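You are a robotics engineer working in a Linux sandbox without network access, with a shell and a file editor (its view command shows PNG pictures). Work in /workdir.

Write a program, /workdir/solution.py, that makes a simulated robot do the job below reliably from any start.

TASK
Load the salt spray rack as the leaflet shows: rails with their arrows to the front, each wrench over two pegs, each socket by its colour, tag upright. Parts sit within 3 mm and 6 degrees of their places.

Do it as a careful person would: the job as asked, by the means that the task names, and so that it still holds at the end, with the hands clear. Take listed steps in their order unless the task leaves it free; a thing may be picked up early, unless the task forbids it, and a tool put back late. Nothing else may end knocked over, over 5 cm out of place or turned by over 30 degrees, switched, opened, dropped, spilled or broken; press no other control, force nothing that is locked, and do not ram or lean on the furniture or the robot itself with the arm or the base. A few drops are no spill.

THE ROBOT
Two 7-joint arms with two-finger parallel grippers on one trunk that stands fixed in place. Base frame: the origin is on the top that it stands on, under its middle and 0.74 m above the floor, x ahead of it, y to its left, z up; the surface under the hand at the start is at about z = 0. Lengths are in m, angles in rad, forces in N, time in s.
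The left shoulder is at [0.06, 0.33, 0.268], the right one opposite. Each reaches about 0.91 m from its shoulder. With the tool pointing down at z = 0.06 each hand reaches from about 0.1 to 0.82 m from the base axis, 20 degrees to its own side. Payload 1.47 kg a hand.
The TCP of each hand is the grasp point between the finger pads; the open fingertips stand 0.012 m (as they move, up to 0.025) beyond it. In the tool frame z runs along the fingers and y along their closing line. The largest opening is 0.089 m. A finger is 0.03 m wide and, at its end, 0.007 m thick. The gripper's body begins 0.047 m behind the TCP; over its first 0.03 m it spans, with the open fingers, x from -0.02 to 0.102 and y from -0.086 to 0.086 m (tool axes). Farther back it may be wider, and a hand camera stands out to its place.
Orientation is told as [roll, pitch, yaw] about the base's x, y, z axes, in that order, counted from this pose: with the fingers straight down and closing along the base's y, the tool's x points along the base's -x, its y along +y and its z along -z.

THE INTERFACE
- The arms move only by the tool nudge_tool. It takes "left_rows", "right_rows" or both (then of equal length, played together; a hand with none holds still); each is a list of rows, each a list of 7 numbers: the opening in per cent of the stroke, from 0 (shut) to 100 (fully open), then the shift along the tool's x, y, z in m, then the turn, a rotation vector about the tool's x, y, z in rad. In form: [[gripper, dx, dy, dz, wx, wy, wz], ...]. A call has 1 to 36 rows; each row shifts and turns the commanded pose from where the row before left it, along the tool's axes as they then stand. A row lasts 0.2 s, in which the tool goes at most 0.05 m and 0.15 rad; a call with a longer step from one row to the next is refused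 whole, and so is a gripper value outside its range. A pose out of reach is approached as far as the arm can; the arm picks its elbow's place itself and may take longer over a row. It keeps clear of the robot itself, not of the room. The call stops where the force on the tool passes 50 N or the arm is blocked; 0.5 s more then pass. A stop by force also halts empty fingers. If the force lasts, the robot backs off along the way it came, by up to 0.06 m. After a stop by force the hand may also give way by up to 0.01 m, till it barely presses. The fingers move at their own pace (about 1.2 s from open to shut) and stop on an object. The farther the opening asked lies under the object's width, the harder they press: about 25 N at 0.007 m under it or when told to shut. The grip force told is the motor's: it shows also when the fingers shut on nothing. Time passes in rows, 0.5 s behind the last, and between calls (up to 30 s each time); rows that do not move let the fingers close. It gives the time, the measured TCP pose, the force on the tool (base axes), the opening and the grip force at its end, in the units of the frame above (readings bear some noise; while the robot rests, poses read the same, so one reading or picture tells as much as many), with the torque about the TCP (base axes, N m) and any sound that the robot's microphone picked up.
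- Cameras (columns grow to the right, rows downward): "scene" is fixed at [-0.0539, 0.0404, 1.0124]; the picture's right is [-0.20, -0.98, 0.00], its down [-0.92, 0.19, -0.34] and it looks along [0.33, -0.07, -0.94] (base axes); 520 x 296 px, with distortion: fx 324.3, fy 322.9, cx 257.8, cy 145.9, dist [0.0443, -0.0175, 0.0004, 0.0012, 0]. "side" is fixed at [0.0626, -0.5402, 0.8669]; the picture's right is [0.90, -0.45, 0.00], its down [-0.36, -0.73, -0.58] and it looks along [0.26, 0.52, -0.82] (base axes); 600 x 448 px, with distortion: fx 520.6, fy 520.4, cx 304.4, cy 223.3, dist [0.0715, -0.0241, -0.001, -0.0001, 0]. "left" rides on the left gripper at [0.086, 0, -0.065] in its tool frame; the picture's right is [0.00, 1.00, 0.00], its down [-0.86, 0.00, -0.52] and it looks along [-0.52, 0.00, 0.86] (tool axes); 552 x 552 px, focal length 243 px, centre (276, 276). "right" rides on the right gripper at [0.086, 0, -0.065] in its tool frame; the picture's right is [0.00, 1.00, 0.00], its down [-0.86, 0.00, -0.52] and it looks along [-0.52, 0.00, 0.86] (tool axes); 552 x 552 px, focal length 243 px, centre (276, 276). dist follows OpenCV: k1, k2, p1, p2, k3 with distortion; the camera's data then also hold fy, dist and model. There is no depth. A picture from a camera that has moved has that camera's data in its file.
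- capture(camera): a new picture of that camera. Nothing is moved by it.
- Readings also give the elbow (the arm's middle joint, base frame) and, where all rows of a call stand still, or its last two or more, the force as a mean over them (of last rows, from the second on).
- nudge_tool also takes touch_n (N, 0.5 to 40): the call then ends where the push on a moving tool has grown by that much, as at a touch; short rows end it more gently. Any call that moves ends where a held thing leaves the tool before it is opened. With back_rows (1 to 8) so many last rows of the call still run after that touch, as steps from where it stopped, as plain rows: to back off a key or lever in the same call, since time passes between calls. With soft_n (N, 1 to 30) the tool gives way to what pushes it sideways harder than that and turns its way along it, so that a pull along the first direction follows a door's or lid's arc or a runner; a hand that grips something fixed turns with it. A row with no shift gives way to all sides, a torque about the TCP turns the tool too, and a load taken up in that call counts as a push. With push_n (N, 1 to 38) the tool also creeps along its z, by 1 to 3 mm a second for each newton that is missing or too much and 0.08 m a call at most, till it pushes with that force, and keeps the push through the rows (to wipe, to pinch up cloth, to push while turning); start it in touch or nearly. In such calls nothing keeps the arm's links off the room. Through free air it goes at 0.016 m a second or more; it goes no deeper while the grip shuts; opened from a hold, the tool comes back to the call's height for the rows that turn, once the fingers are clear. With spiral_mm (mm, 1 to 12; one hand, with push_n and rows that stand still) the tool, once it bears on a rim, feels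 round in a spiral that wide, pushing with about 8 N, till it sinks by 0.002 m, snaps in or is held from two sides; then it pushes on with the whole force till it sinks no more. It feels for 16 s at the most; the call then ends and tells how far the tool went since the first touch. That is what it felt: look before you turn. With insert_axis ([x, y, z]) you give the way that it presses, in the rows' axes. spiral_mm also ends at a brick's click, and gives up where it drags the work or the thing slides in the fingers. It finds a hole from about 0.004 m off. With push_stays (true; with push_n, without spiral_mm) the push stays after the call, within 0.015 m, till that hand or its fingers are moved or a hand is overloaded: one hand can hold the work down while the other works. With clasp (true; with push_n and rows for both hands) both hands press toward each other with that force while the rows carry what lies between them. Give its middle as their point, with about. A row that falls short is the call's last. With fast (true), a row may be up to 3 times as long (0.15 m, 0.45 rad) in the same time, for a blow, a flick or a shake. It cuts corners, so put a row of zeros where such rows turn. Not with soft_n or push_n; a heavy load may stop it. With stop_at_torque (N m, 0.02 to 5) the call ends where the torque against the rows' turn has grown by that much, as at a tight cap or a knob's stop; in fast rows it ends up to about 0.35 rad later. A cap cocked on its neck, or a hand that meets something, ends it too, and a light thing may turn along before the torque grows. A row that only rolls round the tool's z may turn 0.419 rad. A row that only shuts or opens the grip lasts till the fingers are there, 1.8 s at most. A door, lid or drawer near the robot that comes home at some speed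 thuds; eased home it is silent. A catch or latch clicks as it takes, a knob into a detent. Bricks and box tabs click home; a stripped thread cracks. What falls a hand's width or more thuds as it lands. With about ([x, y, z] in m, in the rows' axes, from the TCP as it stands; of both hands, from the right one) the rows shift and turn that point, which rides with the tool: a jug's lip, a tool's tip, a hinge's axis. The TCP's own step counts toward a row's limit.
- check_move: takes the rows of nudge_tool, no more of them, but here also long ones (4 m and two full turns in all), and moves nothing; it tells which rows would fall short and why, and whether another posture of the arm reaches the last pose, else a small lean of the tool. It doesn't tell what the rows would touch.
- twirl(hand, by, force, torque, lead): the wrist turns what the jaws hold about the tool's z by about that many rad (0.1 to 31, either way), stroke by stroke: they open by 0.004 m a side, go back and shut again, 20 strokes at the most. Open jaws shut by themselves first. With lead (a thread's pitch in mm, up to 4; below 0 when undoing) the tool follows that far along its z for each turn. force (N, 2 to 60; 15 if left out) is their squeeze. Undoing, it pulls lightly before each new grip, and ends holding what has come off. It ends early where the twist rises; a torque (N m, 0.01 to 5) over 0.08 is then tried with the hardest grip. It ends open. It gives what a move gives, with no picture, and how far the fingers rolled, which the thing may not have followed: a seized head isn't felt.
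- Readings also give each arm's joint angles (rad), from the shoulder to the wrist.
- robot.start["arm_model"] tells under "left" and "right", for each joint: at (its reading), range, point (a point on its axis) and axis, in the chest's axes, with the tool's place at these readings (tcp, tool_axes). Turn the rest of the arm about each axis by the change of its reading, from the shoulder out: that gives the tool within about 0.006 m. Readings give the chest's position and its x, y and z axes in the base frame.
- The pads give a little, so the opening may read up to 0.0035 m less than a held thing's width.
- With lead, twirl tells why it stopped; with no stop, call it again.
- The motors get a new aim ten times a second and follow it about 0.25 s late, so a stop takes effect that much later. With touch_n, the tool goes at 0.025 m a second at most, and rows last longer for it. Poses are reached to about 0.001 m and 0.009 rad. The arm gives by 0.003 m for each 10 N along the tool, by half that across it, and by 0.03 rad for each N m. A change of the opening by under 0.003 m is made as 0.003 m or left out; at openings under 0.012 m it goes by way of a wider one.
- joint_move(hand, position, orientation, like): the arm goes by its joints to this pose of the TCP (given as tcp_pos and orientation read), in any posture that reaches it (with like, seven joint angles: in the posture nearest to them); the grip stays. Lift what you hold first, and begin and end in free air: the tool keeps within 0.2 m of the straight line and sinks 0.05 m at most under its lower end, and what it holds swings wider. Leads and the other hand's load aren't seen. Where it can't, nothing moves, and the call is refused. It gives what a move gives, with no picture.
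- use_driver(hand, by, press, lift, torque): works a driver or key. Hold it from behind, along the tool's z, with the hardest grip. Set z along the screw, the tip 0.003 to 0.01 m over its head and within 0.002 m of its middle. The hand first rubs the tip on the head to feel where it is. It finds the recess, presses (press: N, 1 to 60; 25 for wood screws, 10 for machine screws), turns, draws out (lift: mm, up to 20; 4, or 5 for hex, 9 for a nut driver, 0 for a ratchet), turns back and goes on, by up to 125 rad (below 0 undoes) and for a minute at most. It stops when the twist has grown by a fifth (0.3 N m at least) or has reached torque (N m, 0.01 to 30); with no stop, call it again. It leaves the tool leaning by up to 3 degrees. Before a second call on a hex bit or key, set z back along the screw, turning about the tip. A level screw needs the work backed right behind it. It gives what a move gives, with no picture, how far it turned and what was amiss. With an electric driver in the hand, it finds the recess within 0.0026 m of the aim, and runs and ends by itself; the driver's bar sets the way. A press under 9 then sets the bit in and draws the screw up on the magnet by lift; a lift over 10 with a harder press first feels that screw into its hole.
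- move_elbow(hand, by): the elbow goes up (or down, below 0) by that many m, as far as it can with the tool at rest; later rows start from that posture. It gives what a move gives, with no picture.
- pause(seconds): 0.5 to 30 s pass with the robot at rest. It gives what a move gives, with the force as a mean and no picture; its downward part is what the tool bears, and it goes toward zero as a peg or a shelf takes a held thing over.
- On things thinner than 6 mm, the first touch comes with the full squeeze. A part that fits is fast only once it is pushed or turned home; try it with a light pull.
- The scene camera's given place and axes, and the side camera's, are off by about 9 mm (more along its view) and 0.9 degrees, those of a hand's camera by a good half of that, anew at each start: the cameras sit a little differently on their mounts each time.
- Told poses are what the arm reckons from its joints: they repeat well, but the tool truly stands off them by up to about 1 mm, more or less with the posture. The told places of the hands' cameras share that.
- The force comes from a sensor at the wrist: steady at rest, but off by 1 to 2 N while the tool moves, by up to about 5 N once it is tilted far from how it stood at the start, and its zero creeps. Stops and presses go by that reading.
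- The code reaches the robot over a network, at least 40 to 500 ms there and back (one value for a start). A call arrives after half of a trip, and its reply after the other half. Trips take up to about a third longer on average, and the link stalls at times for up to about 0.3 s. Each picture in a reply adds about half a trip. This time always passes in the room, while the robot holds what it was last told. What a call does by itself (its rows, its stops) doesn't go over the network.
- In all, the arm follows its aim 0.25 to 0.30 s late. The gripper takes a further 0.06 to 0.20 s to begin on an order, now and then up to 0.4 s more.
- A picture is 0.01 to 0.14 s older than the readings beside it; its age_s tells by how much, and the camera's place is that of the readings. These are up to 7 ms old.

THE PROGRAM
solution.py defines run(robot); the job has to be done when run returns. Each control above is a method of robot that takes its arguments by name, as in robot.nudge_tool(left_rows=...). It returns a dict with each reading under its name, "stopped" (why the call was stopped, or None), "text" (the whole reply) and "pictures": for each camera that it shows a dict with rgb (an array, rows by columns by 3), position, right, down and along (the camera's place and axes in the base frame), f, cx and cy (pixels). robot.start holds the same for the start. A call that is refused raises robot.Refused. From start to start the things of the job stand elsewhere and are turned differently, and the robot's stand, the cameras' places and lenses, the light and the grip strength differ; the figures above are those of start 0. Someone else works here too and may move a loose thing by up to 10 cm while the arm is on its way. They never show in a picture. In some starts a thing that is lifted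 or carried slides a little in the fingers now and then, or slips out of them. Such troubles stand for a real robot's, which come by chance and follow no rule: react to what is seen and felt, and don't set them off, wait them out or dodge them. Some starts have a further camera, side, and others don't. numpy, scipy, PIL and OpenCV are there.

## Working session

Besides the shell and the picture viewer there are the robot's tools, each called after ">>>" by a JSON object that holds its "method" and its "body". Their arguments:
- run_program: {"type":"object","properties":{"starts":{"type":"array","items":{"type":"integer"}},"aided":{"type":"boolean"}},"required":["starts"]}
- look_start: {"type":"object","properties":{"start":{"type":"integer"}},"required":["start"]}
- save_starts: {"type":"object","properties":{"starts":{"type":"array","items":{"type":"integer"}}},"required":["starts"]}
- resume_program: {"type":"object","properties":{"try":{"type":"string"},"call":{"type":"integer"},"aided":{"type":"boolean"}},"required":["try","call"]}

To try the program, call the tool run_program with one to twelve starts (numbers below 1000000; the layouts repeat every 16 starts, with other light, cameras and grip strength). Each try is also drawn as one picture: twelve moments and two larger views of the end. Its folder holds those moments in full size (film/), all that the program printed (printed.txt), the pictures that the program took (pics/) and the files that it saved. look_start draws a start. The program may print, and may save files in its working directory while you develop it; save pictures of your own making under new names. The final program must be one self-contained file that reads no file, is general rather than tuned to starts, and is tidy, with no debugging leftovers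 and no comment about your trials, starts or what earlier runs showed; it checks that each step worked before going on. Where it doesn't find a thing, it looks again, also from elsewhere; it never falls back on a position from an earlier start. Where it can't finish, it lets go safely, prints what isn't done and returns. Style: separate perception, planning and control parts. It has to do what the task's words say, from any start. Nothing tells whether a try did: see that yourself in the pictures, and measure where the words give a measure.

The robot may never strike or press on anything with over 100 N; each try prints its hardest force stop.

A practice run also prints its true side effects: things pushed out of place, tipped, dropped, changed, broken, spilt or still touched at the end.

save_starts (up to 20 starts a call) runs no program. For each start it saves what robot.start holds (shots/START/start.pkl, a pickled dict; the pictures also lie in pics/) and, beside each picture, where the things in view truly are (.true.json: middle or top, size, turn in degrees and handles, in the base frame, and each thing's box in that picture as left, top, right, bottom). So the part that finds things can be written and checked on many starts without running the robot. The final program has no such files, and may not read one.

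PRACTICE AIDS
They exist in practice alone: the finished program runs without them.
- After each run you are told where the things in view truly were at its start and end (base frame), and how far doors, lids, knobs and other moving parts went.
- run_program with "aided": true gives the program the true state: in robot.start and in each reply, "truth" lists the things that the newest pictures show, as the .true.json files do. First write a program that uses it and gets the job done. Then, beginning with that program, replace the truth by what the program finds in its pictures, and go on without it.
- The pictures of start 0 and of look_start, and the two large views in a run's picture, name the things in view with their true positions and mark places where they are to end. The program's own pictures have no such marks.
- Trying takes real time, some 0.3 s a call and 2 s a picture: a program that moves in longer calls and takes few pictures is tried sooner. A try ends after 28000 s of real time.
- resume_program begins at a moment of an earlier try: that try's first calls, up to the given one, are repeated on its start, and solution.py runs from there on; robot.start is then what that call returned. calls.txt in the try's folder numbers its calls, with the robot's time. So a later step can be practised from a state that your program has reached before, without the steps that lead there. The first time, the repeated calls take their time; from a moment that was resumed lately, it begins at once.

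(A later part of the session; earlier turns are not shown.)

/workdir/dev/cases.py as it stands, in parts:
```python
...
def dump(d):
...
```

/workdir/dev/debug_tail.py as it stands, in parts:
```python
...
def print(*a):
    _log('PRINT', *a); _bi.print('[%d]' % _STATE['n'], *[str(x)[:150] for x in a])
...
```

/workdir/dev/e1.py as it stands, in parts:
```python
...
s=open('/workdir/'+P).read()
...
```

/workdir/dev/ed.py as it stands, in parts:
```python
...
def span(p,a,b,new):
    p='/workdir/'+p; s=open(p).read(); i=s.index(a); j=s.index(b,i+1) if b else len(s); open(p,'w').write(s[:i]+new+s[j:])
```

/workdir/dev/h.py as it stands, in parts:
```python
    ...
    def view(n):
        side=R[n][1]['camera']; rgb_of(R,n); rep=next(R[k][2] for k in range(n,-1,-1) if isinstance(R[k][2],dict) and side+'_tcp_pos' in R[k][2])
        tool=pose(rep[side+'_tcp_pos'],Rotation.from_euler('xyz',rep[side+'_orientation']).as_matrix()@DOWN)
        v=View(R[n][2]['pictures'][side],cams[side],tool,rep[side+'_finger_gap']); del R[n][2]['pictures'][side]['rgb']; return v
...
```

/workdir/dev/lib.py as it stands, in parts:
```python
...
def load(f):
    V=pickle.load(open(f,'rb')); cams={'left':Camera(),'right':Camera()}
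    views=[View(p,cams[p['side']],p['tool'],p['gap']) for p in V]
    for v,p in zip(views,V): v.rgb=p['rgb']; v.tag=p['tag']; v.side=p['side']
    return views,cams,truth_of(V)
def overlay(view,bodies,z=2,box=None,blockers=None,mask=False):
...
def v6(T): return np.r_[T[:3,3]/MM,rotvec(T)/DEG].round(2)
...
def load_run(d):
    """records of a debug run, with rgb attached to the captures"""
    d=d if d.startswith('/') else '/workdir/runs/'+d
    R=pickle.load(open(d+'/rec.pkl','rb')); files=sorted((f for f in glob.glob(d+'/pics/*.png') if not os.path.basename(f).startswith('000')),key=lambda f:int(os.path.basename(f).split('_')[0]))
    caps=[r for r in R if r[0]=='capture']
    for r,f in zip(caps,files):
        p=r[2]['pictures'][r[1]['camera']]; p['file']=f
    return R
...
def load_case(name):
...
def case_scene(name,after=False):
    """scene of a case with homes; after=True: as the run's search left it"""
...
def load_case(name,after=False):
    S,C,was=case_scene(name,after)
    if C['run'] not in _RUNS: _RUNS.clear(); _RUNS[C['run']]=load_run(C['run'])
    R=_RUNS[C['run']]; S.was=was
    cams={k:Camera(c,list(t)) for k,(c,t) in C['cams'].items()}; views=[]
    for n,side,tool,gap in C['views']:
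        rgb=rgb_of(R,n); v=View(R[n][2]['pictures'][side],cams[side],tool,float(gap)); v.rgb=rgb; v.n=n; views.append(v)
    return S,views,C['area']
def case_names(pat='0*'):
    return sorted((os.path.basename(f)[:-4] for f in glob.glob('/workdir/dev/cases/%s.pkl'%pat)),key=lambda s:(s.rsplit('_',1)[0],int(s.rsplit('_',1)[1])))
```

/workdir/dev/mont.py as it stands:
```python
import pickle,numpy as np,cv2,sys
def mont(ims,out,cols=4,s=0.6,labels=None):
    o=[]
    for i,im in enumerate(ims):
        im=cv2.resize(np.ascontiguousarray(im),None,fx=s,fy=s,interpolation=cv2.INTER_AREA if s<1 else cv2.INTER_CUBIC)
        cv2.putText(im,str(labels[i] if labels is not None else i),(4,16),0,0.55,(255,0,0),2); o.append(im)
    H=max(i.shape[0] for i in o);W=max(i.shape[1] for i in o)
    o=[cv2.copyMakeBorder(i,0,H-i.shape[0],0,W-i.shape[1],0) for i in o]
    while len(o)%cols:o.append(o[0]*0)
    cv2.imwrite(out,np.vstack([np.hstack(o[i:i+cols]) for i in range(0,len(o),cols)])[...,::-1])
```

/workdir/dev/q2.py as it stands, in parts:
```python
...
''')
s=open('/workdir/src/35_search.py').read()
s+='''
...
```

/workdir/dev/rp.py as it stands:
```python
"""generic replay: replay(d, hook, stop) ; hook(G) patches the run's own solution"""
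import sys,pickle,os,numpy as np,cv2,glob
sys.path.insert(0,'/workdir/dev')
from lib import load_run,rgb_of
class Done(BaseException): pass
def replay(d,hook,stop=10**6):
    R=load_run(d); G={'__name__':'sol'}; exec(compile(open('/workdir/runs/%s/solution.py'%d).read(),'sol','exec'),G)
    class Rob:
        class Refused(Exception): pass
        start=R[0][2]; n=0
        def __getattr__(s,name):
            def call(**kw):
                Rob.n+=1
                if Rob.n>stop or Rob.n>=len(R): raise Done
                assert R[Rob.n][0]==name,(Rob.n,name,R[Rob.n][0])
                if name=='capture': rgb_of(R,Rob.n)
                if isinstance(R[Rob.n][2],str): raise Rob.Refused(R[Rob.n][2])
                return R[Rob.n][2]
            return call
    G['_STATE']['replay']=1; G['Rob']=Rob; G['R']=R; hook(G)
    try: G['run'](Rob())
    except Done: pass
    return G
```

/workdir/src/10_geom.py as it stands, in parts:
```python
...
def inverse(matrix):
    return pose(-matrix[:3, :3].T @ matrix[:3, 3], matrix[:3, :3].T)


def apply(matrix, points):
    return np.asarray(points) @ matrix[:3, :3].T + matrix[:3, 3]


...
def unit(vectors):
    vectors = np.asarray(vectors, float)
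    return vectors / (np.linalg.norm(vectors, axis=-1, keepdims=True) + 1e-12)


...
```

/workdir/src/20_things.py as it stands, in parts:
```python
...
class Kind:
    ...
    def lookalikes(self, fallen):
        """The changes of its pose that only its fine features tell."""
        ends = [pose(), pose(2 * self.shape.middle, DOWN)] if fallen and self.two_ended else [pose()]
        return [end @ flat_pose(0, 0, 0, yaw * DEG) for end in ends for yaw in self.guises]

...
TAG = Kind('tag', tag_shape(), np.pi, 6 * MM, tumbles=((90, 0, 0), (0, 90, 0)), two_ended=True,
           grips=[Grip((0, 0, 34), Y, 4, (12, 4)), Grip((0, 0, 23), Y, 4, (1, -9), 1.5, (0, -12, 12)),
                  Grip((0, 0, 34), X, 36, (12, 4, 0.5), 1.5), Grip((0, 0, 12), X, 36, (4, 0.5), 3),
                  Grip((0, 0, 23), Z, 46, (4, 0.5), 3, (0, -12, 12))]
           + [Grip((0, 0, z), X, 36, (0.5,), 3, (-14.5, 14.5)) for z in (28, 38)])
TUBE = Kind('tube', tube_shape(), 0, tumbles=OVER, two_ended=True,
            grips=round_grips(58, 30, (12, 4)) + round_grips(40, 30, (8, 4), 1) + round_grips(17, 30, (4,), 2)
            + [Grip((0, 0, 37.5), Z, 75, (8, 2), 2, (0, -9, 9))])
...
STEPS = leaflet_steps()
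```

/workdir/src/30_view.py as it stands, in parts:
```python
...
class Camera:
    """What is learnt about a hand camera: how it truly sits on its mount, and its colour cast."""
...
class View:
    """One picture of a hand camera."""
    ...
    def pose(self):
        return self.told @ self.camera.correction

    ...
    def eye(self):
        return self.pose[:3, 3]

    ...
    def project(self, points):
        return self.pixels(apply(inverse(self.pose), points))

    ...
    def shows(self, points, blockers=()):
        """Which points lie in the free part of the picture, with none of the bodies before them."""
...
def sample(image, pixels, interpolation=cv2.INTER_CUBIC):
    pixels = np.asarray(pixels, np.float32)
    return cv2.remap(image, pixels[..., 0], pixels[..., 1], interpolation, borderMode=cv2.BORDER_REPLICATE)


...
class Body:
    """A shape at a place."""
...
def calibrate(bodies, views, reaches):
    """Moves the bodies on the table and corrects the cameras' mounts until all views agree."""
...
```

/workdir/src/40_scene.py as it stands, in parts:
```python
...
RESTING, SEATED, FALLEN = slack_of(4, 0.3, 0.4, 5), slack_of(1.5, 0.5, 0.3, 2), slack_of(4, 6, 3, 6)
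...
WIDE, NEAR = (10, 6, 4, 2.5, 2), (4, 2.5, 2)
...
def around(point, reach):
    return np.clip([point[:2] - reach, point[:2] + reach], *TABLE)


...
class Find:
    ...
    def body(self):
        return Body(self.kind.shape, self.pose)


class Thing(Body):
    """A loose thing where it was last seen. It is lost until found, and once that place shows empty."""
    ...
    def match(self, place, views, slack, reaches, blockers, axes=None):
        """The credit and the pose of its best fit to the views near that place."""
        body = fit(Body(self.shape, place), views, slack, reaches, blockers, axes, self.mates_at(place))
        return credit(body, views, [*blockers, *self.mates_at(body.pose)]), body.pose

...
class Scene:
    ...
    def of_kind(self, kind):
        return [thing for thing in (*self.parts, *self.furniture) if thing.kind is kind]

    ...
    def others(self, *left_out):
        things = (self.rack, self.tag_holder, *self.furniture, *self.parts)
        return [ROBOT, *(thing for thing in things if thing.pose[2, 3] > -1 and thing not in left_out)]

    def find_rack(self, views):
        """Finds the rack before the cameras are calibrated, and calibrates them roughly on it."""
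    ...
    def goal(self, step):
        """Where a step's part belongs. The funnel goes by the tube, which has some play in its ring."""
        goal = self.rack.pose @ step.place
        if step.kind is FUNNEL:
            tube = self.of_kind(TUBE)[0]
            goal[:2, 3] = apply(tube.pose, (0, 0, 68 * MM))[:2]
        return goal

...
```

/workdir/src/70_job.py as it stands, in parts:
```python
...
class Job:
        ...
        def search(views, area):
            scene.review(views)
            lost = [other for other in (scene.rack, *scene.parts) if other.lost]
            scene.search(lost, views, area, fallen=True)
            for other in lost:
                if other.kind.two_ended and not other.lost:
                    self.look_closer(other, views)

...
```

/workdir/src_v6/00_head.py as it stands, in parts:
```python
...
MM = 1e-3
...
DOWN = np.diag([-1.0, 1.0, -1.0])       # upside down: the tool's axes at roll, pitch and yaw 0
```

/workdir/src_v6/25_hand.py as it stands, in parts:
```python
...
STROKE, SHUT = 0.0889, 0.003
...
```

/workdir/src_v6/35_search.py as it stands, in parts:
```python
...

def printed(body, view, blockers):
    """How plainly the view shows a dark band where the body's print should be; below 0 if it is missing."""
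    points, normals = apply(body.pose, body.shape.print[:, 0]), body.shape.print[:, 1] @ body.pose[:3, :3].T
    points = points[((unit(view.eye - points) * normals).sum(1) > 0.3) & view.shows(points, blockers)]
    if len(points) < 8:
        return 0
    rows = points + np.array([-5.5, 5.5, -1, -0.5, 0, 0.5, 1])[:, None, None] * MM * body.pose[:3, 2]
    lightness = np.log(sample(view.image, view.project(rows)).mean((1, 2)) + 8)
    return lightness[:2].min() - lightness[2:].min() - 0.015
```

>>> {"method": "run_program", "body": {"starts": [110,115,116,117,118,119]}}

```text
start 110: the program ran to its end; ended at 732 s after 354 calls; force stops 0; side effects: none; picture: runs/026_start110/film.png
truly, at the start (base frame, m): rack base middle [0.301, -0.006, 0.017], turned -92.0 degrees; peg rail middle [0.438, 0.199, 0.018], turned -90.0 degrees; peg rail middle [0.4, 0.24, 0.018], turned -90.0 degrees; silver ring wrench middle [0.283, -0.288, 0.017], turned -6.0 degrees; silver test socket middle [0.12, 0.158, 0.019], turned -163.0 degrees; black ring wrench middle [0.292, -0.209, 0.017], turned -6.0 degrees; black test socket middle [0.274, 0.171, 0.019], turned -134.0 degrees; gold ring wrench middle [0.279, -0.328, 0.017], turned -6.0 degrees; gold test socket middle [0.224, 0.18, 0.019], turned -102.0 degrees; blue ring wrench middle [0.288, -0.249, 0.017], turned -6.0 degrees; blue test socket middle [0.229, 0.249, 0.019], turned -60.0 degrees; collector tube middle [0.581, 0.258, 0.038], turned 48.0 degrees; fog funnel middle [0.281, 0.433, 0.023], turned 88.0 degrees; batch tag middle [0.39, 0.325, 0.029], turned -92.0 degrees; leaflet middle [0.543, -0.058, 0.133], turned -91.0 degrees; wrench rest middle [0.286, -0.268, 0.007], turned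 -96.0 degrees
truly, at the end (base frame, m): rack base middle [0.301, -0.006, 0.017], turned -92.0 degrees; peg rail middle [0.263, -0.08, 0.032], turned -76.0 degrees; peg rail middle [0.268, 0.07, 0.032], turned -108.0 degrees; silver ring wrench middle [0.213, -0.004, 0.041], turned -92.0 degrees; silver test socket middle [0.39, 0.102, 0.033], turned -152.0 degrees; black ring wrench middle [0.249, -0.005, 0.04], turned -92.0 degrees; black test socket middle [0.388, 0.054, 0.033], turned -152.0 degrees; gold ring wrench middle [0.284, -0.006, 0.04], turned -92.0 degrees; gold test socket middle [0.387, 0.007, 0.033], turned -83.0 degrees; blue ring wrench middle [0.318, -0.006, 0.04], turned -92.0 degrees; blue test socket middle [0.385, -0.04, 0.033], turned -93.0 degrees; collector tube middle [0.376, -0.107, 0.052], turned 46.0 degrees; fog funnel middle [0.377, -0.106, 0.096], turned 86.0 degrees; batch tag middle [0.325, 0.106, 0.037], turned -91.0 degrees; stem thermometer middle [0.287, -0.45, 0.069], turned -90.0 degrees; air pipe middle [0.345, -0.45, 0.077], turned -90.0 degrees
[67] Trying again: the part has slipped out of the right hand.
[149] Trying again: the part has slipped out of the left hand.
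[354] The rack is loaded.

start 115: the program ran to its end; ended at 652 s after 313 calls; force stops 0; side effects: none; picture: runs/026_start115/film.png
truly, at the start (base frame, m): rack base middle [0.301, -0.053, 0.017], turned -91.0 degrees; peg rail middle [0.336, 0.12, 0.018], turned -95.0 degrees; peg rail middle [0.406, 0.211, 0.018], turned -89.0 degrees; silver ring wrench middle [0.266, -0.33, 0.017], turned 12.0 degrees; silver test socket middle [0.158, 0.189, 0.019], turned -107.0 degrees; black ring wrench middle [0.249, -0.252, 0.017], turned 12.0 degrees; black test socket middle [0.149, 0.057, 0.019], turned -82.0 degrees; gold ring wrench middle [0.275, -0.369, 0.017], turned 12.0 degrees; gold test socket middle [0.221, 0.189, 0.019], turned -107.0 degrees; blue ring wrench middle [0.257, -0.291, 0.017], turned 12.0 degrees; blue test socket middle [0.223, 0.128, 0.019], turned -112.0 degrees; collector tube middle [0.09, 0.157, 0.038], turned -93.0 degrees; fog funnel middle [0.489, 0.374, 0.023], turned 177.0 degrees; batch tag middle [0.451, 0.271, 0.029], turned -108.0 degrees; leaflet middle [0.615, 0.073, 0.133], turned -90.0 degrees; tag holder middle [0.451, 0.271, 0.009], turned -108.0 degrees
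truly, at the end (base frame, m): rack base middle [0.301, -0.053, 0.017], turned -91.0 degrees; peg rail middle [0.264, -0.128, 0.032], turned -75.0 degrees; peg rail middle [0.267, 0.023, 0.032], turned -107.0 degrees; silver ring wrench middle [0.213, -0.051, 0.041], turned -91.0 degrees; silver test socket middle [0.389, 0.058, 0.033], turned -85.0 degrees; black ring wrench middle [0.248, -0.052, 0.04], turned -91.0 degrees; black test socket middle [0.388, 0.009, 0.033], turned -91.0 degrees; gold ring wrench middle [0.282, -0.053, 0.04], turned -91.0 degrees; gold test socket middle [0.387, -0.039, 0.033], turned -157.0 degrees; blue ring wrench middle [0.318, -0.054, 0.04], turned -91.0 degrees; blue test socket middle [0.386, -0.087, 0.033], turned -85.0 degrees; collector tube middle [0.377, -0.153, 0.052], turned -93.0 degrees; fog funnel middle [0.378, -0.154, 0.096], turned 177.0 degrees; batch tag middle [0.323, 0.061, 0.037], turned -91.0 degrees; stem thermometer middle [0.287, -0.5, 0.069], turned -90.0 degrees; air pipe middle [0.345, -0.5, 0.077], turned -90.0 degrees
[313] The rack is loaded.

start 116: the program ran to its end; ended at 635 s after 313 calls; force stops 0; side effects: none; picture: runs/026_start116/film.png
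truly, at the start (base frame, m): rack base middle [0.319, -0.079, 0.017], turned -174.0 degrees; peg rail middle [0.559, 0.055, 0.018], turned -62.0 degrees; peg rail middle [0.449, 0.147, 0.018], turned -102.0 degrees; silver ring wrench middle [0.259, -0.359, 0.017], turned 0.0 degrees; silver test socket middle [0.267, 0.177, 0.019], turned -102.0 degrees; black ring wrench middle [0.259, -0.279, 0.017], turned 0.0 degrees; black test socket middle [0.323, 0.087, 0.019], turned -93.0 degrees; gold ring wrench middle [0.258, -0.399, 0.017], turned 0.0 degrees; gold test socket middle [0.266, 0.098, 0.019], turned -127.0 degrees; blue ring wrench middle [0.259, -0.319, 0.017], turned 0.0 degrees; blue test socket middle [0.322, 0.136, 0.019], turned 3.0 degrees; collector tube middle [0.091, 0.143, 0.038], turned -17.0 degrees; fog funnel middle [0.17, 0.151, 0.023], turned -23.0 degrees; batch tag middle [0.49, 0.231, 0.029], turned -61.0 degrees; immersion heater middle [0.453, -0.55, 0.08], turned -90.0 degrees; air pipe middle [0.395, -0.55, 0.077], turned -90.0 degrees
truly, at the end (base frame, m): rack base middle [0.319, -0.079, 0.017], turned -174.0 degrees; peg rail middle [0.241, -0.05, 0.032], turned -158.0 degrees; peg rail middle [0.39, -0.036, 0.032], turned 169.0 degrees; silver ring wrench middle [0.311, 0.009, 0.041], turned -174.0 degrees; silver test socket middle [0.439, -0.152, 0.033], turned -114.0 degrees; black ring wrench middle [0.314, -0.025, 0.04], turned -175.0 degrees; black test socket middle [0.391, -0.157, 0.033], turned -122.0 degrees; gold ring wrench middle [0.317, -0.06, 0.04], turned -175.0 degrees; gold test socket middle [0.343, -0.161, 0.033], turned -107.0 degrees; blue ring wrench middle [0.32, -0.096, 0.04], turned -174.0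 degrees; blue test socket middle [0.296, -0.166, 0.033], turned 6.0 degrees; collector tube middle [0.23, -0.167, 0.052], turned 5.0 degrees; fog funnel middle [0.23, -0.166, 0.096], turned -18.0 degrees; batch tag middle [0.434, -0.088, 0.037], turned 7.0 degrees; stem thermometer middle [0.337, -0.55, 0.069], turned -90.0 degrees; air pipe middle [0.395, -0.55, 0.077], turned -90.0 degrees
[313] The rack is loaded.

start 117: the program ran to its end; ended at 643 s after 307 calls; force stops 0; side effects: none; picture: runs/026_start117/film.png
truly, at the start (base frame, m): rack base middle [0.246, -0.094, 0.017], turned 1.0 degrees; peg rail middle [0.429, 0.075, 0.018], turned -100.0 degrees; peg rail middle [0.366, 0.142, 0.018], turned -79.0 degrees; silver ring wrench middle [0.345, -0.352, 0.017], turned 4.0 degrees; silver test socket middle [0.231, 0.082, 0.019], turned 5.0 degrees; black ring wrench middle [0.34, -0.272, 0.017], turned 4.0 degrees; black test socket middle [0.433, -0.036, 0.019], turned -108.0 degrees; gold ring wrench middle [0.348, -0.392, 0.017], turned 4.0 degrees; gold test socket middle [0.312, 0.085, 0.019], turned -35.0 degrees; blue ring wrench middle [0.342, -0.312, 0.017], turned 4.0 degrees; blue test socket middle [0.447, 0.019, 0.019], turned -120.0 degrees; collector tube middle [0.285, 0.263, 0.038], turned 34.0 degrees; fog funnel middle [0.115, 0.153, 0.023], turned -93.0 degrees; batch tag middle [0.546, 0.219, 0.029], turned -116.0 degrees; immersion heater middle [0.453, -0.55, 0.08], turned -90.0 degrees; air pipe middle [0.395, -0.55, 0.077], turned -90.0 degrees
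truly, at the end (base frame, m): rack base middle [0.247, -0.094, 0.017], turned 1.0 degrees; peg rail middle [0.322, -0.128, 0.032], turned 17.0 degrees; peg rail middle [0.173, -0.131, 0.032], turned -15.0 degrees; silver ring wrench middle [0.248, -0.181, 0.041], turned 1.0 degrees; silver test socket middle [0.133, -0.011, 0.033], turned 1.0 degrees; black ring wrench middle [0.249, -0.146, 0.04], turned 1.0 degrees; black test socket middle [0.181, -0.01, 0.033], turned -118.0 degrees; gold ring wrench middle [0.247, -0.112, 0.04], turned 1.0 degrees; gold test socket middle [0.229, -0.009, 0.033], turned 1.0 degrees; blue ring wrench middle [0.247, -0.077, 0.04], turned 1.0 degrees; blue test socket middle [0.277, -0.008, 0.033], turned -109.0 degrees; collector tube middle [0.343, -0.014, 0.052], turned 36.0 degrees; fog funnel middle [0.343, -0.015, 0.096], turned -91.0 degrees; batch tag middle [0.133, -0.077, 0.037], turned -179.0 degrees; stem thermometer middle [0.337, -0.55, 0.069], turned -90.0 degrees; air pipe middle [0.395, -0.55, 0.077], turned -90.0 degrees
[307] The rack is loaded.

start 118: the program ran to its end; ended at 660 s after 315 calls; force stops 0; side effects: none; picture: runs/026_start118/film.png
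truly, at the start (base frame, m): rack base middle [0.415, 0.002, 0.017], turned -97.0 degrees; peg rail middle [0.483, 0.187, 0.018], turned -88.0 degrees; peg rail middle [0.408, 0.245, 0.018], turned -76.0 degrees; silver ring wrench middle [0.378, -0.284, 0.017], turned -6.0 degrees; silver test socket middle [0.215, 0.203, 0.019], turned -169.0 degrees; black ring wrench middle [0.387, -0.204, 0.017], turned -6.0 degrees; black test socket middle [0.246, 0.089, 0.019], turned -74.0 degrees; gold ring wrench middle [0.374, -0.323, 0.017], turned -6.0 degrees; gold test socket middle [0.282, 0.2, 0.019], turned -88.0 degrees; blue ring wrench middle [0.383, -0.244, 0.017], turned -6.0 degrees; blue test socket middle [0.286, 0.256, 0.019], turned -76.0 degrees; collector tube middle [0.113, 0.016, 0.038], turned -98.0 degrees; fog funnel middle [0.435, 0.335, 0.023], turned 79.0 degrees; batch tag middle [0.52, 0.261, 0.029], turned -67.0 degrees; wrench rest middle [0.38, -0.264, 0.007], turned -96.0 degrees; immersion heater middle [0.453, -0.45, 0.08], turned -90.0 degrees
truly, at the end (base frame, m): rack base middle [0.415, 0.002, 0.017], turned -97.0 degrees; peg rail middle [0.389, 0.082, 0.032], turned -113.0 degrees; peg rail middle [0.371, -0.067, 0.032], turned -81.0 degrees; silver ring wrench middle [0.328, 0.014, 0.041], turned -97.0 degrees; silver test socket middle [0.513, 0.102, 0.033], turned -158.0 degrees; black ring wrench middle [0.363, 0.009, 0.04], turned -97.0 degrees; black test socket middle [0.508, 0.056, 0.033], turned -96.0 degrees; gold ring wrench middle [0.397, 0.005, 0.04], turned -97.0 degrees; gold test socket middle [0.502, 0.008, 0.033], turned -91.0 degrees; blue ring wrench middle [0.432, 0.001, 0.04], turned -97.0 degrees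; blue test socket middle [0.495, -0.041, 0.033], turned -88.0 degrees; collector tube middle [0.481, -0.104, 0.052], turned -135.0 degrees; fog funnel middle [0.481, -0.104, 0.096], turned 72.0 degrees; batch tag middle [0.449, 0.112, 0.037], turned -97.0 degrees; stem thermometer middle [0.337, -0.45, 0.069], turned -90.0 degrees; air pipe middle [0.395, -0.45, 0.077], turned -90.0 degrees
[49] Trying again: the part has slipped out of the right hand.
[315] The rack is loaded.

start 119: the program ran to its end; ended at 659 s after 325 calls; force stops 0; side effects: none; picture: runs/026_start119/film.png
truly, at the start (base frame, m): rack base middle [0.342, 0.012, 0.017], turned 175.0 degrees; peg rail middle [0.459, 0.191, 0.018], turned -86.0 degrees; peg rail middle [0.45, 0.24, 0.018], turned -90.0 degrees; silver ring wrench middle [0.295, -0.264, 0.017], turned -10.0 degrees; silver test socket middle [0.211, 0.197, 0.019], turned 123.0 degrees; black ring wrench middle [0.31, -0.186, 0.017], turned -10.0 degrees; black test socket middle [0.345, 0.196, 0.019], turned -98.0 degrees; gold ring wrench middle [0.288, -0.304, 0.017], turned -10.0 degrees; gold test socket middle [0.274, 0.213, 0.019], turned -60.0 degrees; blue ring wrench middle [0.303, -0.225, 0.017], turned -10.0 degrees; blue test socket middle [0.343, 0.252, 0.019], turned -87.0 degrees; collector tube middle [0.547, 0.415, 0.038], turned 129.0 degrees; fog funnel middle [0.55, 0.309, 0.023], turned -11.0 degrees; batch tag middle [0.464, 0.343, 0.029], turned -91.0 degrees; funnel holder middle [0.36, 0.315, 0.012], turned -90.0 degrees; tag holder middle [0.464, 0.343, 0.009], turned -91.0 degrees
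truly, at the end (base frame, m): rack base middle [0.342, 0.012, 0.017], turned 175.0 degrees; peg rail middle [0.271, 0.054, 0.032], turned -169.0 degrees; peg rail middle [0.421, 0.04, 0.032], turned 159.0 degrees; silver ring wrench middle [0.351, 0.1, 0.041], turned 175.0 degrees; silver test socket middle [0.447, -0.083, 0.033], turned 55.0 degrees; black ring wrench middle [0.347, 0.065, 0.04], turned 175.0 degrees; black test socket middle [0.399, -0.078, 0.033], turned -130.0 degrees; gold ring wrench middle [0.345, 0.03, 0.04], turned 175.0 degrees; gold test socket middle [0.351, -0.074, 0.033], turned -65.0 degrees; blue ring wrench middle [0.343, -0.005, 0.04], turned 175.0 degrees; blue test socket middle [0.303, -0.069, 0.033], turned -71.0 degrees; collector tube middle [0.238, -0.058, 0.052], turned 93.0 degrees; fog funnel middle [0.239, -0.058, 0.096], turned -16.0 degrees; batch tag middle [0.454, -0.019, 0.037], turned -6.0 degrees; stem thermometer middle [0.337, -0.45, 0.069], turned -90.0 degrees; air pipe middle [0.395, -0.45, 0.077], turned -90.0 degrees
[40] Trying again: the rail is no longer where it was.
[325] The rack is loaded.
```

```bash
cd /workdir; sed -n '/^\[13[0-9] /,/^\[16[5-9] /p' runs/026_start110/log.txt | cut -c1-190 | head -40; cat runs/025_start110/pics/310_left.json
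```

```text
[130 291.3]    hold True [ 0.7   0.93  1.66 -0.    0.37 -0.02] 0.67
[130 291.3]    match rack 0.83 3 [ 0.02 -0.19  0.3  -0.11 -0.16 -0.05]
[132 295.5]    hold True [ 0.01 -0.02 -0.    0.   -0.   -0.02] 0.61
[132 295.5]    match rack 0.83 3 [-0.44  0.07  0.36 -0.02 -0.21  0.02]
[133 300.3]    path right STOP err [ 1.31 -0.59  3.48  0.12  0.12  0.04] gap 9.9
[133 300.3]    lower left -0.5
[137 305.3]    match rack 0.79 3 [ 0.45 -0.4   0.45  0.   -0.02  0.12]
[137 305.3]    match gold wrench 0.56 3 [ 0.81 -0.46 -0.02 -0.08  0.56 -0.22]
[137 305.3] let go gold wrench [ 0.43  0.83 -0.02 -0.55 -0.1  -0.22]
[137 305.3] plan black wrench 1 final w11 cost 2.01 gap 24 lean 1/0 tw 1.1/-0.5 [0.292, -0.21, 0.04]
[141 320.9]    match black wrench 0.80 3 [-0.15 -0.22 -0.05 -0.06 -0.87  0.07]
[141 320.9]    match black wrench 0.81 3 [-0.01 -0.01  0.4   0.01 -0.35 -0.  ]
[141 320.9]    match black wrench 0.79 3 [ 0.05 -0.02  0.7  -0.01 -0.55  0.01]
[141 320.9] plan black wrench 1 final w11 cost 1.44 gap 24 lean 2/0 tw 1.1/-0.5 [0.291, -0.21, 0.04]
[143 324.6]    match black wrench 0.77 3 [ 0.1   0.03  0.38 -0.11 -0.2  -0.06]
[145 329.0]    path left  err [-0.64 -0.13  0.05 -0.08 -0.32 -0.2 ] gap 23.7
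[147 330.3]    match black wrench 0.70 2 [-0.33  0.14 -0.08 -0.01 -0.02 -0.15]
[147 330.3] picked black wrench gap 11.2 [   0.27   -0.25   23.02 -179.64    0.01    0.46]
[149 333.4] STOPPED nudge_tool stopped in row 4 (left hand): the held thing left the tool; the commanded pose is now the measured one [('left_wrist_force', [0.1, 0.3, 0.3]), ('left_wrist_tor
[149 333.4] PRINT Trying again: the part has slipped out of the left hand.
[159 351.8]    match silver socket 0.54 3 [ 0.09 -3.95  0.01 -0.03  0.04 -0.1 ]
[159 351.8] search [('black wrench', ([289, -214, 16], [-0.0, -0.0, 1.0], 'R', np.float64(0.77)))]
[159 351.8] plan black wrench 1 final w11 cost 1.76 gap 24 lean 0/0 tw 0.9/-0.5 [0.289, -0.214, 0.039]
[161 372.3] straighten left [-1.049, 0.705, 2.325, 2.054, -0.489, 1.606, -1.468] [0.897, -0.394, 0.002, 2.079, 0.002, 1.461, -1.958]
[164 379.0]    match black wrench 0.79 3 [ 0.65  0.22  0.9  -0.06 -0.3  -0.04]
[164 379.0]    match black wrench 0.80 3 [ 0.01 -0.01  0.58 -0.05 -0.39  0.  ]
[164 379.0]    match black wrench 0.78 3 [ 0.13 -0.04  0.74 -0.01 -0.45  0.03]
[164 379.0] plan black wrench 1 final w11 cost 1.40 gap 24 lean 1/0 tw 0.9/-0.5 [0.29, -0.214, 0.04]
[166 382.8]    match black wrench 0.75 3 [-0.31  0.22  0.41 -0.07 -0.2  -0.06]
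{"position": [0.3506, 0.2921, 0.2453], "right": [-0.9571, 0.2899, 0.0029], "down": [0.2503, 0.8212, 0.5129], "along": [0.1463, 0.4916, -0.8584], "f": 243.2, "cx": 276.0, "cy": 276.0, "age_s": 0.046}
```

```bash
cd /workdir; sed -n 117,130p runs/025_start110/calls.txt; sed -n 139,149p runs/026_start110/calls.txt; python3 - <<'EOF'
import cv2,sys,numpy as np
sys.path.insert(0,'dev')
from mont import mont
d='runs/025_start110/pics/'
mont([cv2.imread(d+f)[...,::-1] for f in ('145_left.png','147_left.png','166_left.png','168_left.png')],'v/a.png',4,0.9,[145,147,166,168])
EOF
```

```text
117 255.6 s check_move
118 263.6 s nudge_tool
119 263.8 s capture
120 267.6 s nudge_tool
121 267.8 s capture
122 270.2 s nudge_tool
123 272.1 s nudge_tool
124 273.7 s nudge_tool
125 275.2 s nudge_tool
126 277.7 s nudge_tool
127 281.6 s nudge_tool
128 281.8 s capture
129 286.4 s nudge_tool
130 286.6 s capture
139 312.7 s check_move
140 320.9 s nudge_tool
141 321.0 s capture
142 324.6 s nudge_tool
143 324.7 s capture
144 327.1 s nudge_tool
145 329.0 s nudge_tool
146 330.3 s nudge_tool
147 330.4 s capture
148 332.2 s nudge_tool
149 333.4 s nudge_tool
```

View /workdir/v/a.png

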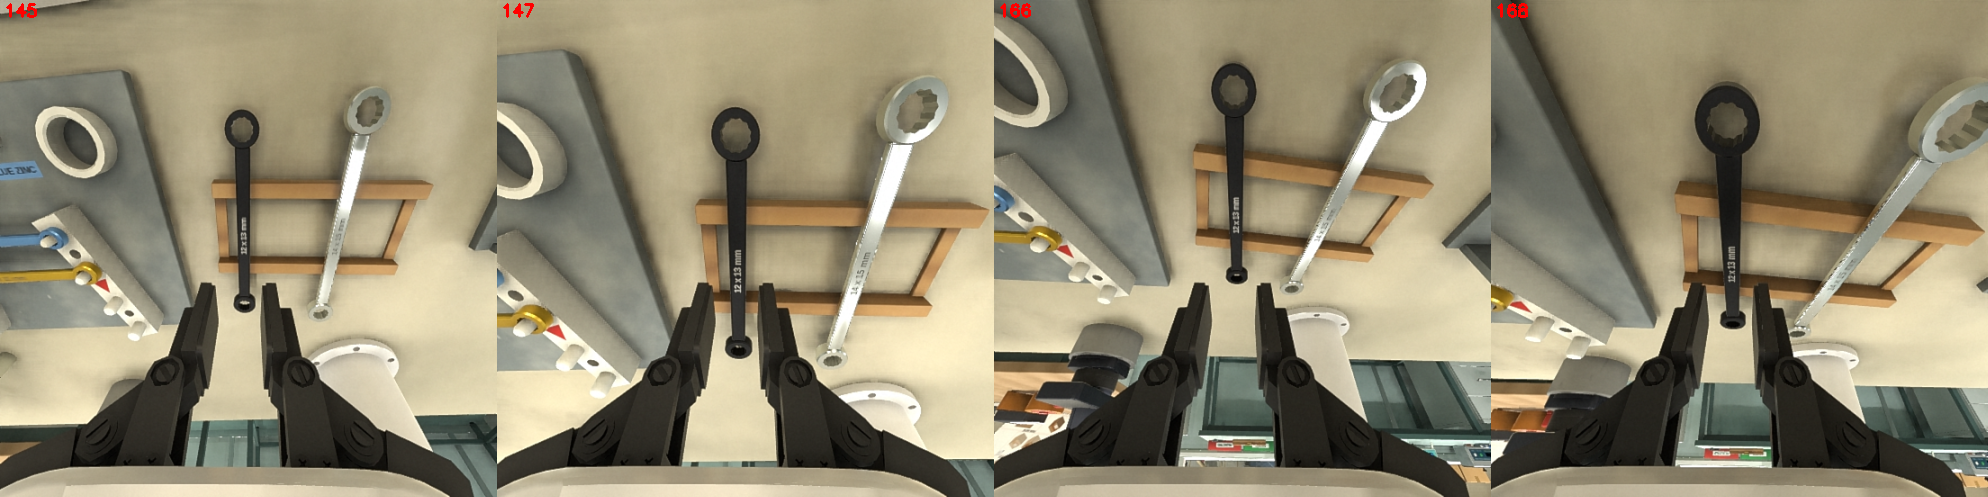

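```bash
cd /workdir; cat > dev/frompics.py <<'EOF'
"""views of a clean run, from its pictures"""
from lib import *
import json
R0=load_run('026_start110'); n0=[n for n,r in enumerate(R0) if r[0]=='capture'][0]; r=R0[n0-1][2]; p=R0[n0][2]['pictures']['left']
_tool=pose(r['left_tcp_pos'],Rotation.from_euler('xyz',r['left_orientation']).as_matrix()@DOWN)
MOUNT=inverse(_tool)@pose(p['position'],np.c_[p['right'],p['down'],p['along']])
def pic_view(d,n,cams,gap=STROKE):
    f=glob.glob('/workdir/runs/%s/pics/%03d_*.png'%(d,n))[0]; p=json.load(open(f[:-4]+'.json')); p['rgb']=cv2.imread(f)[...,::-1].copy()
    side=f[:-4].split('_')[-1]; told=pose(p['position'],Rotation.from_matrix(np.c_[p['right'],p['down'],p['along']]).as_matrix())
    v=View(p,cams[side],told@inverse(MOUNT),gap); v.rgb=p['rgb']; v.n=n; v.side=side; return v
def pic_begin(d):
    ns=sorted(int(os.path.basename(f).split('_')[0]) for f in glob.glob('/workdir/runs/%s/pics/*.png'%d)); ns=[n for n in ns if n][:14]
    cams={'left':Camera(),'right':Camera()}; V=[pic_view(d,n,cams) for n in ns]; S=Scene(); S.find_rack(V[:6]); calibrate([S.rack],V,(28,20,14,10,7,5,3,2,2))
    S.search(S.furniture,V); S.search(S.parts,V); return S,cams
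EOF
cat > dev/t10.py <<'EOF'
from frompics import *
d='025_start110'
if not os.path.exists('/tmp/s110.pkl'):
    S,cams=pic_begin(d); pickle.dump(([t.pose for t in [S.rack,S.tag_holder]+S.furniture+S.parts],{k:(c.correction,c.tints) for k,c in cams.items()}),open('/tmp/s110.pkl','wb'))
P,C=pickle.load(open('/tmp/s110.pkl','rb')); cams={k:Camera(c,list(t)) for k,(c,t) in C.items()}; S=Scene()
for t,p in zip([S.rack,S.tag_holder]+S.furniture+S.parts,P): t.pose=t.home=p; t.lost=False
for part,step in zip(S.parts[:10],STEPS): part.pose=S.goal(step)
tag=S.of_kind(TAG)[0]; tag.mates=[]; tag.lost=True; print('home',v6(tag.home))
V=[pic_view(d,n,cams) for n in (310,312,315,317,319)]
f=Thing.read_features
def rf(s,views,blockers,fallen=False):
    print('  before',v6(s.pose),s.pose[:3,2].round(2),'F' if s.slack is FALLEN else 'R')
    for ch in s.kind.lookalikes(fallen):
        sc,pl=s.match(s.pose@ch,views,s.slack,NEAR,blockers); print('    %.2f'%sc,pl[:3,2].round(2),(apply(pl,s.shape.middle)/MM).round(1),[round(float(printed(Body(s.shape,pl),v,blockers)),3) for v in views])
    f(s,views,blockers,fallen)
Thing.read_features=rf
S.search([tag],V[:3],around(tag.middle,.22),True); print(tag.pose[:3,2],tag.middle)
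tag.lost=True; tag.leads=[]; S.search([tag],V,around(tag.middle,.07),True); print(tag.pose[:3,2],tag.middle)
ims=[]
for v in V:
    c=(v.project(tag.middle)).astype(int); r=65
    ims.append(overlay(v,[tag,S.tag_holder],3,(max(c[0]-r,0),max(c[1]-r,0),c[0]+r,c[1]+r)))
mont(ims,'/workdir/v/a.png',5,1)
EOF
cd dev; OMP_NUM_THREADS=1 python3 t10.py
```

```text
home [390.5  324.8    5.26  -0.22  -0.06  87.24]
  before [389.38 327.36   9.89  12.55 -11.59  86.48] [ 0.   -0.27  0.96] F
    0.70 [ 0.   -0.27  0.96] [389.5 321.2  32.1] [0.0, 0.0, 0.0]
    0.70 [-0.    0.27 -0.96] [389.5 321.2  32. ] [0.0, 0.0, 0.0]
[ 0.004 -0.268  0.963] [0.389 0.321 0.032]
  before [389.1  327.62  10.84  12.97 -11.75  86.82] [ 0.01 -0.27  0.96] R
    0.72 [ 0.01 -0.28  0.96] [389.2 321.4  33. ] [0.0, 0.0, 0.0, 0.201, 0.221]
    0.72 [-0.01  0.28 -0.96] [389.2 321.4  33. ] [0.0, 0.0, 0.0, 0.214, 0.227]
[-0.009  0.275 -0.961] [0.389 0.321 0.033]
```

View /workdir/v/a.png

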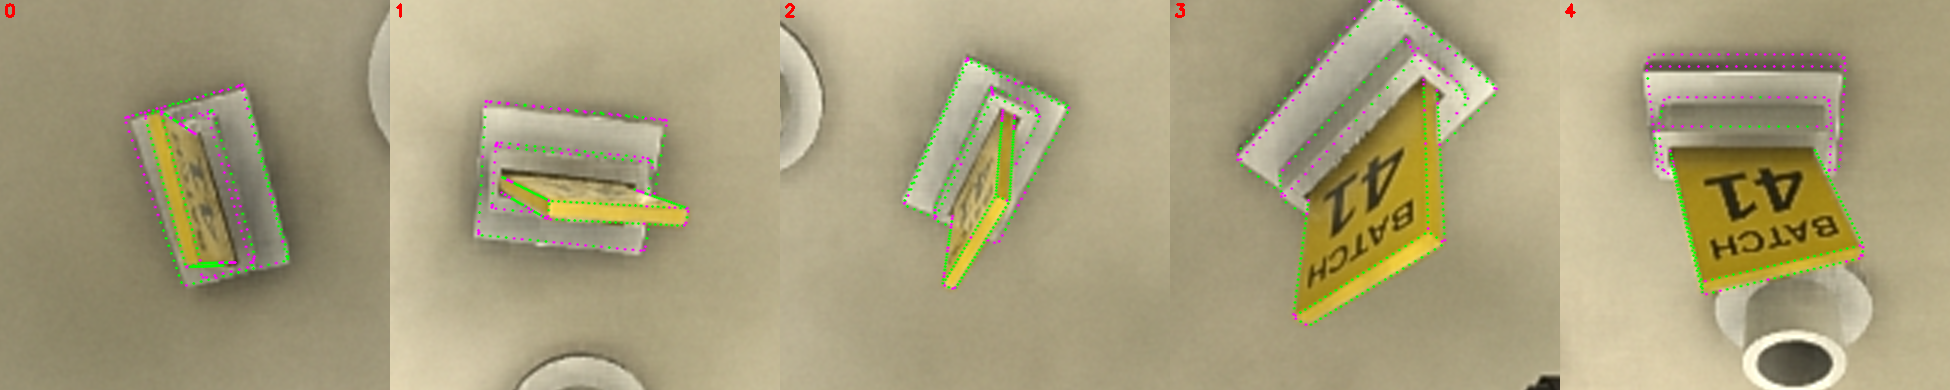

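```bash
cd /workdir; python3 - <<'EOF'
import sys; sys.path.insert(0,'dev')
from ed import *
span('src/35_search.py','def printed(',None,'''def printed(body, view, blockers):
    """How plainly the view shows a dark band where the body's print should be; below 0 if it is missing."""
    points, normals = apply(body.pose, body.shape.print[:, 0]), body.shape.print[:, 1] @ body.pose[:3, :3].T
    rows = points + np.array([-5.5, 5.5, -1, -0.5, 0, 0.5, 1])[:, None, None] * MM * body.pose[:3, 2]
    facing = (unit(view.eye - points) * normals).sum(1) > 0.3
    rows = rows[:, facing & view.shows(rows[0], blockers) & view.shows(rows[1], blockers)]
    if rows.shape[1] < 8:
        return 0
    lightness = np.log(sample(view.image, view.project(rows)).mean((1, 2)) + 8)
    return lightness[:2].min() - lightness[2:].min() - 0.015
''')
EOF
cd dev; OMP_NUM_THREADS=1 python3 t10.py; cat cases.py; ls cases | wc -l; ls cases | cut -d_ -f1 | sort | uniq -c
```

```text
home [390.5  324.8    5.26  -0.22  -0.06  87.24]
  before [389.38 327.36   9.89  12.55 -11.59  86.48] [ 0.   -0.27  0.96] F
    0.70 [ 0.   -0.27  0.96] [389.5 321.2  32.1] [0.0, 0.0, 0.0]
    0.70 [-0.    0.27 -0.96] [389.5 321.2  32. ] [0.0, 0.0, 0.0]
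[ 0.004 -0.268  0.963] [0.389 0.321 0.032]
  before [389.1  327.62  10.84  12.97 -11.75  86.82] [ 0.01 -0.27  0.96] R
    0.72 [ 0.01 -0.28  0.96] [389.2 321.4  33. ] [0.0, 0.0, 0.0, 0.201, 0.221]
    0.72 [-0.01  0.28 -0.96] [389.2 321.4  33. ] [0.0, 0.0, 0.0, 0.0, 0.0]
[ 0.009 -0.275  0.961] [0.389 0.321 0.033]
"""cases.py run... : replays and dumps the first fallen search after each drop (and every search that left the part lost)"""
from rp import *
def dump(d):
    if os.path.exists('/workdir/runs/%s/cases.pkl'%d):
        for C in pickle.load(open('/workdir/runs/%s/cases.pkl'%d,'rb')): pickle.dump(dict(C,run=d),open('/workdir/dev/cases/%s_%d.pkl'%(d,C['n']),'wb'))
        return
    d,_,stop=d.partition(':')
    def hook(G):
        J=[]; init=G['Job'].__init__
        def i2(s,r): init(s,r); J.append(s)
        G['Job'].__init__=i2; look=G['Arm'].look
        def l2(s): v=look(s); v.n=G['Rob'].n; v.side=s.side; return v
        G['Arm'].look=l2; f=G['Scene'].search
        def search(s,things,views,area=G['TABLE'],fallen=False):
            T=[s.rack,s.tag_holder]+s.furniture+s.parts; n=G['Rob'].n
            C=dict(run=d,n=n,poses=[t.pose for t in T],homes=[t.home for t in T],lost=[t.lost for t in T],mates=[[T.index(m) for m in t.mates] for t in T],area=area,
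              views=[(v.n,v.side,v.tool,float(v.gap)) for v in views],cams={a.side:(a.camera.correction,list(a.camera.tints)) for a in J[0].arms},tools=[a.tool for a in J[0].arms])
            f(s,things,views,area,fallen)
            C['after']=[(t.pose,t.lost,t.slack is G['FALLEN']) for t in T]
            if fallen: pickle.dump(C,open('/workdir/dev/cases/%s_%d.pkl'%(d,n),'wb'))
        G['Scene'].search=search
    replay(d,hook,int(stop or 10**6))
for d in sys.argv[1:]: dump(d)
311
     11 012
    102 016
     25 018
    106 019
     12 020
     24 021
     16 022
      4 carry
     11 st
```

```bash
cd /workdir/dev; python3 cases.py $(ls ../runs | grep -E '^02[346]_'); cat > t11.py <<'EOF'
from lib import *
new=printed
def old(body, view, blockers):
    points, normals = apply(body.pose, body.shape.print[:, 0]), body.shape.print[:, 1] @ body.pose[:3, :3].T
    points = points[((unit(view.eye - points) * normals).sum(1) > 0.3) & view.shows(points, blockers)]
    if len(points) < 8: return 0
    rows = points + np.array([-5.5, 5.5, -1, -0.5, 0, 0.5, 1])[:, None, None] * MM * body.pose[:3, 2]
    lightness = np.log(sample(view.image, view.project(rows)).mean((1, 2)) + 8)
    return lightness[:2].min() - lightness[2:].min() - 0.015
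for name in case_names():
    if name[:3]<'016': continue
    S,C,was=case_scene(name,True)
    if len(C['views']) not in (5,10,13) and len(C['views'])!=3 or not any(p.kind in (TAG,TUBE) and not p.lost for p in was): continue
    S,views,area=load_case(name,True)
    for p in S.was:
        if p.kind in (TAG,TUBE) and not p.lost and (len(views)!=3 or min(v.eye[2] for v in views)<0.2):
            bl=S.others(p); o=[];n=[]
            for ch in p.kind.lookalikes(True):
                sc,pl=p.match(p.pose@ch,views,p.slack,NEAR,bl); b=Body(p.shape,pl)
                o.append(sc+3*sum(old(b,v,bl) for v in views)); n.append(sc+3*sum(new(b,v,bl) for v in views))
            print(name,p.kind.name,len(views),p.pose[:3,2].round(1),'old %.2f new %.2f'%(o[0]-o[1],n[0]-n[1]),'FLIP' if (o[0]>o[1])!=(n[0]>n[1]) else '',flush=True)
EOF
OMP_NUM_THREADS=1 python3 t11.py
```

```text
019_start60_162 tag 5 [-0.9  0.5 -0. ] old 2.86 new 2.86 
019_start60_187 tag 5 [-0.9  0.5 -0. ] old 3.03 new 3.03 
019_start60_206 tag 5 [-0.9  0.5 -0. ] old 2.94 new 2.94 
019_start60_224 tag 5 [-0.9  0.5  0. ] old 2.97 new 2.97 
019_start60_243 tag 5 [-0.9  0.5 -0. ] old 3.02 new 3.02 
019_start60_271 tube 5 [-1.   0.2  0. ] old -1.59 new -1.59 
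019_start60_288 tube 5 [-1.   0.2  0. ] old -1.71 new -1.71 
019_start61_212 tag 5 [-0.9 -0.5 -0. ] old 2.77 new 2.77 
019_start61_232 tag 5 [-0.9 -0.5  0. ] old 2.79 new 2.79 
019_start61_250 tag 5 [-0.9 -0.5  0. ] old 3.21 new 3.21 
019_start61_268 tag 5 [-0.9 -0.5  0. ] old 3.23 new 3.23 
019_start61_288 tag 5 [-0.9 -0.5  0. ] old 3.44 new 3.44 
019_start61_358 tube 3 [-0.9 -0.3  0. ] old 1.02 new 1.02 
019_start70_201 tag 5 [-0. -0.  1.] old -0.00 new -0.00 
019_start70_251 tube 5 [0. 0. 1.] old 0.91 new 0.90 
019_start70_272 tube 5 [0. 0. 1.] old 0.76 new 0.76 
019_start70_293 tube 5 [0. 0. 1.] old 0.83 new 0.83 
019_start74_176 tag 5 [-0.  0. -1.] old -1.64 new -1.64 
019_start74_216 tag 5 [-0.7 -0.7 -0. ] old -0.00 new -0.00 
019_start74_234 tag 5 [-0.7 -0.7 -0. ] old 0.48 new 0.48 
019_start74_251 tag 5 [0.7 0.7 0. ] old -0.00 new -0.00 
019_start74_279 tube 5 [ 0. -0.  1.] old 1.41 new 1.41 
019_start74_304 tube 5 [-0. -0.  1.] old 1.17 new 1.17 
019_start75_163 tag 5 [ 1. -0. -0.] old 2.64 new 2.64 
019_start75_179 tag 5 [ 1. -0. -0.] old 2.16 new 2.16 
019_start75_220 tag 5 [ 0.7 -0.7  0. ] old 3.76 new 3.76 
019_start75_240 tag 5 [ 0.7 -0.7 -0. ] old 3.40 new 3.40 
019_start75_268 tube 5 [ 0.1  1.  -0. ] old 2.31 new 2.31 
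019_start75_286 tube 5 [ 0.1  1.  -0. ] old 2.45 new 2.45 
019_start75_304 tube 5 [ 0.1  1.  -0. ] old 2.51 new 2.51 
019_start75_322 tube 5 [0. 1. 0.] old 2.28 new 2.28 
020_start83_267 tag 5 [0. 1. 0.] old 1.40 new 1.40 
020_start83_319 tag 10 [-0. -0. -1.] old 1.02 new 1.02 
020_start83_372 tag 10 [0.  0.5 0.9] old 1.51 new 2.20 
021_start85_306 tag 5 [-0.9 -0.4 -0. ] old 1.16 new 1.16 
021_start85_331 tag 5 [-0.9 -0.4 -0. ] old 1.20 new 1.20 
021_start85_356 tag 5 [-0.9 -0.4 -0. ] old 1.11 new 1.11 
021_start85_394 tag 5 [0.4 0.  0.9] old 0.87 new 1.11 
021_start85_418 tag 3 [0. 0. 1.] old 1.21 new 1.21 
021_start88_319 tag 5 [0. 0. 1.] old 1.54 new 1.54 
021_start88_343 tag 3 [-0.  0.  1.] old 1.47 new 1.47 
021_start88_392 tube 3 [-0. -0.  1.] old 3.07 new 3.35 
022_start92_259 tag 5 [-0. -1.  0.] old -0.92 new -0.92 
022_start92_293 tag 5 [0. 0. 1.] old 3.95 new 3.95 
022_start92_314 tag 5 [0. 0. 1.] old 4.10 new 4.10 
022_start92_335 tag 5 [0. 0. 1.] old 3.86 new 3.86 
022_start92_356 tag 5 [0. 0. 1.] old 3.79 new 3.79 
022_start92_377 tag 5 [-0.  0.  1.] old 4.09 new 4.09 
022_start92_404 tag 3 [-0.  0.  1.] old 0.87 new 0.87 
```

```bash
cd /workdir/dev; cat > t12.py <<'EOF'
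from lib import *
ims=[]
for name in sys.argv[1:]:
    S,views,area=load_case(name,True); p=S.of_kind(TAG)[0]
    for v in views[-2:]:
        c=np.clip(v.project(p.middle),70,480).astype(int); r=65
        ims.append(overlay(v,[p],2,(c[0]-r,c[1]-r,c[0]+r,c[1]+r),S.others(p)))
mont(ims,'/workdir/v/a.png',6,1)
EOF
OMP_NUM_THREADS=1 python3 t12.py 020_start83_319 020_start83_372 019_start70_201 019_start74_216 019_start74_234 019_start74_251
```

```text
(no output)
```

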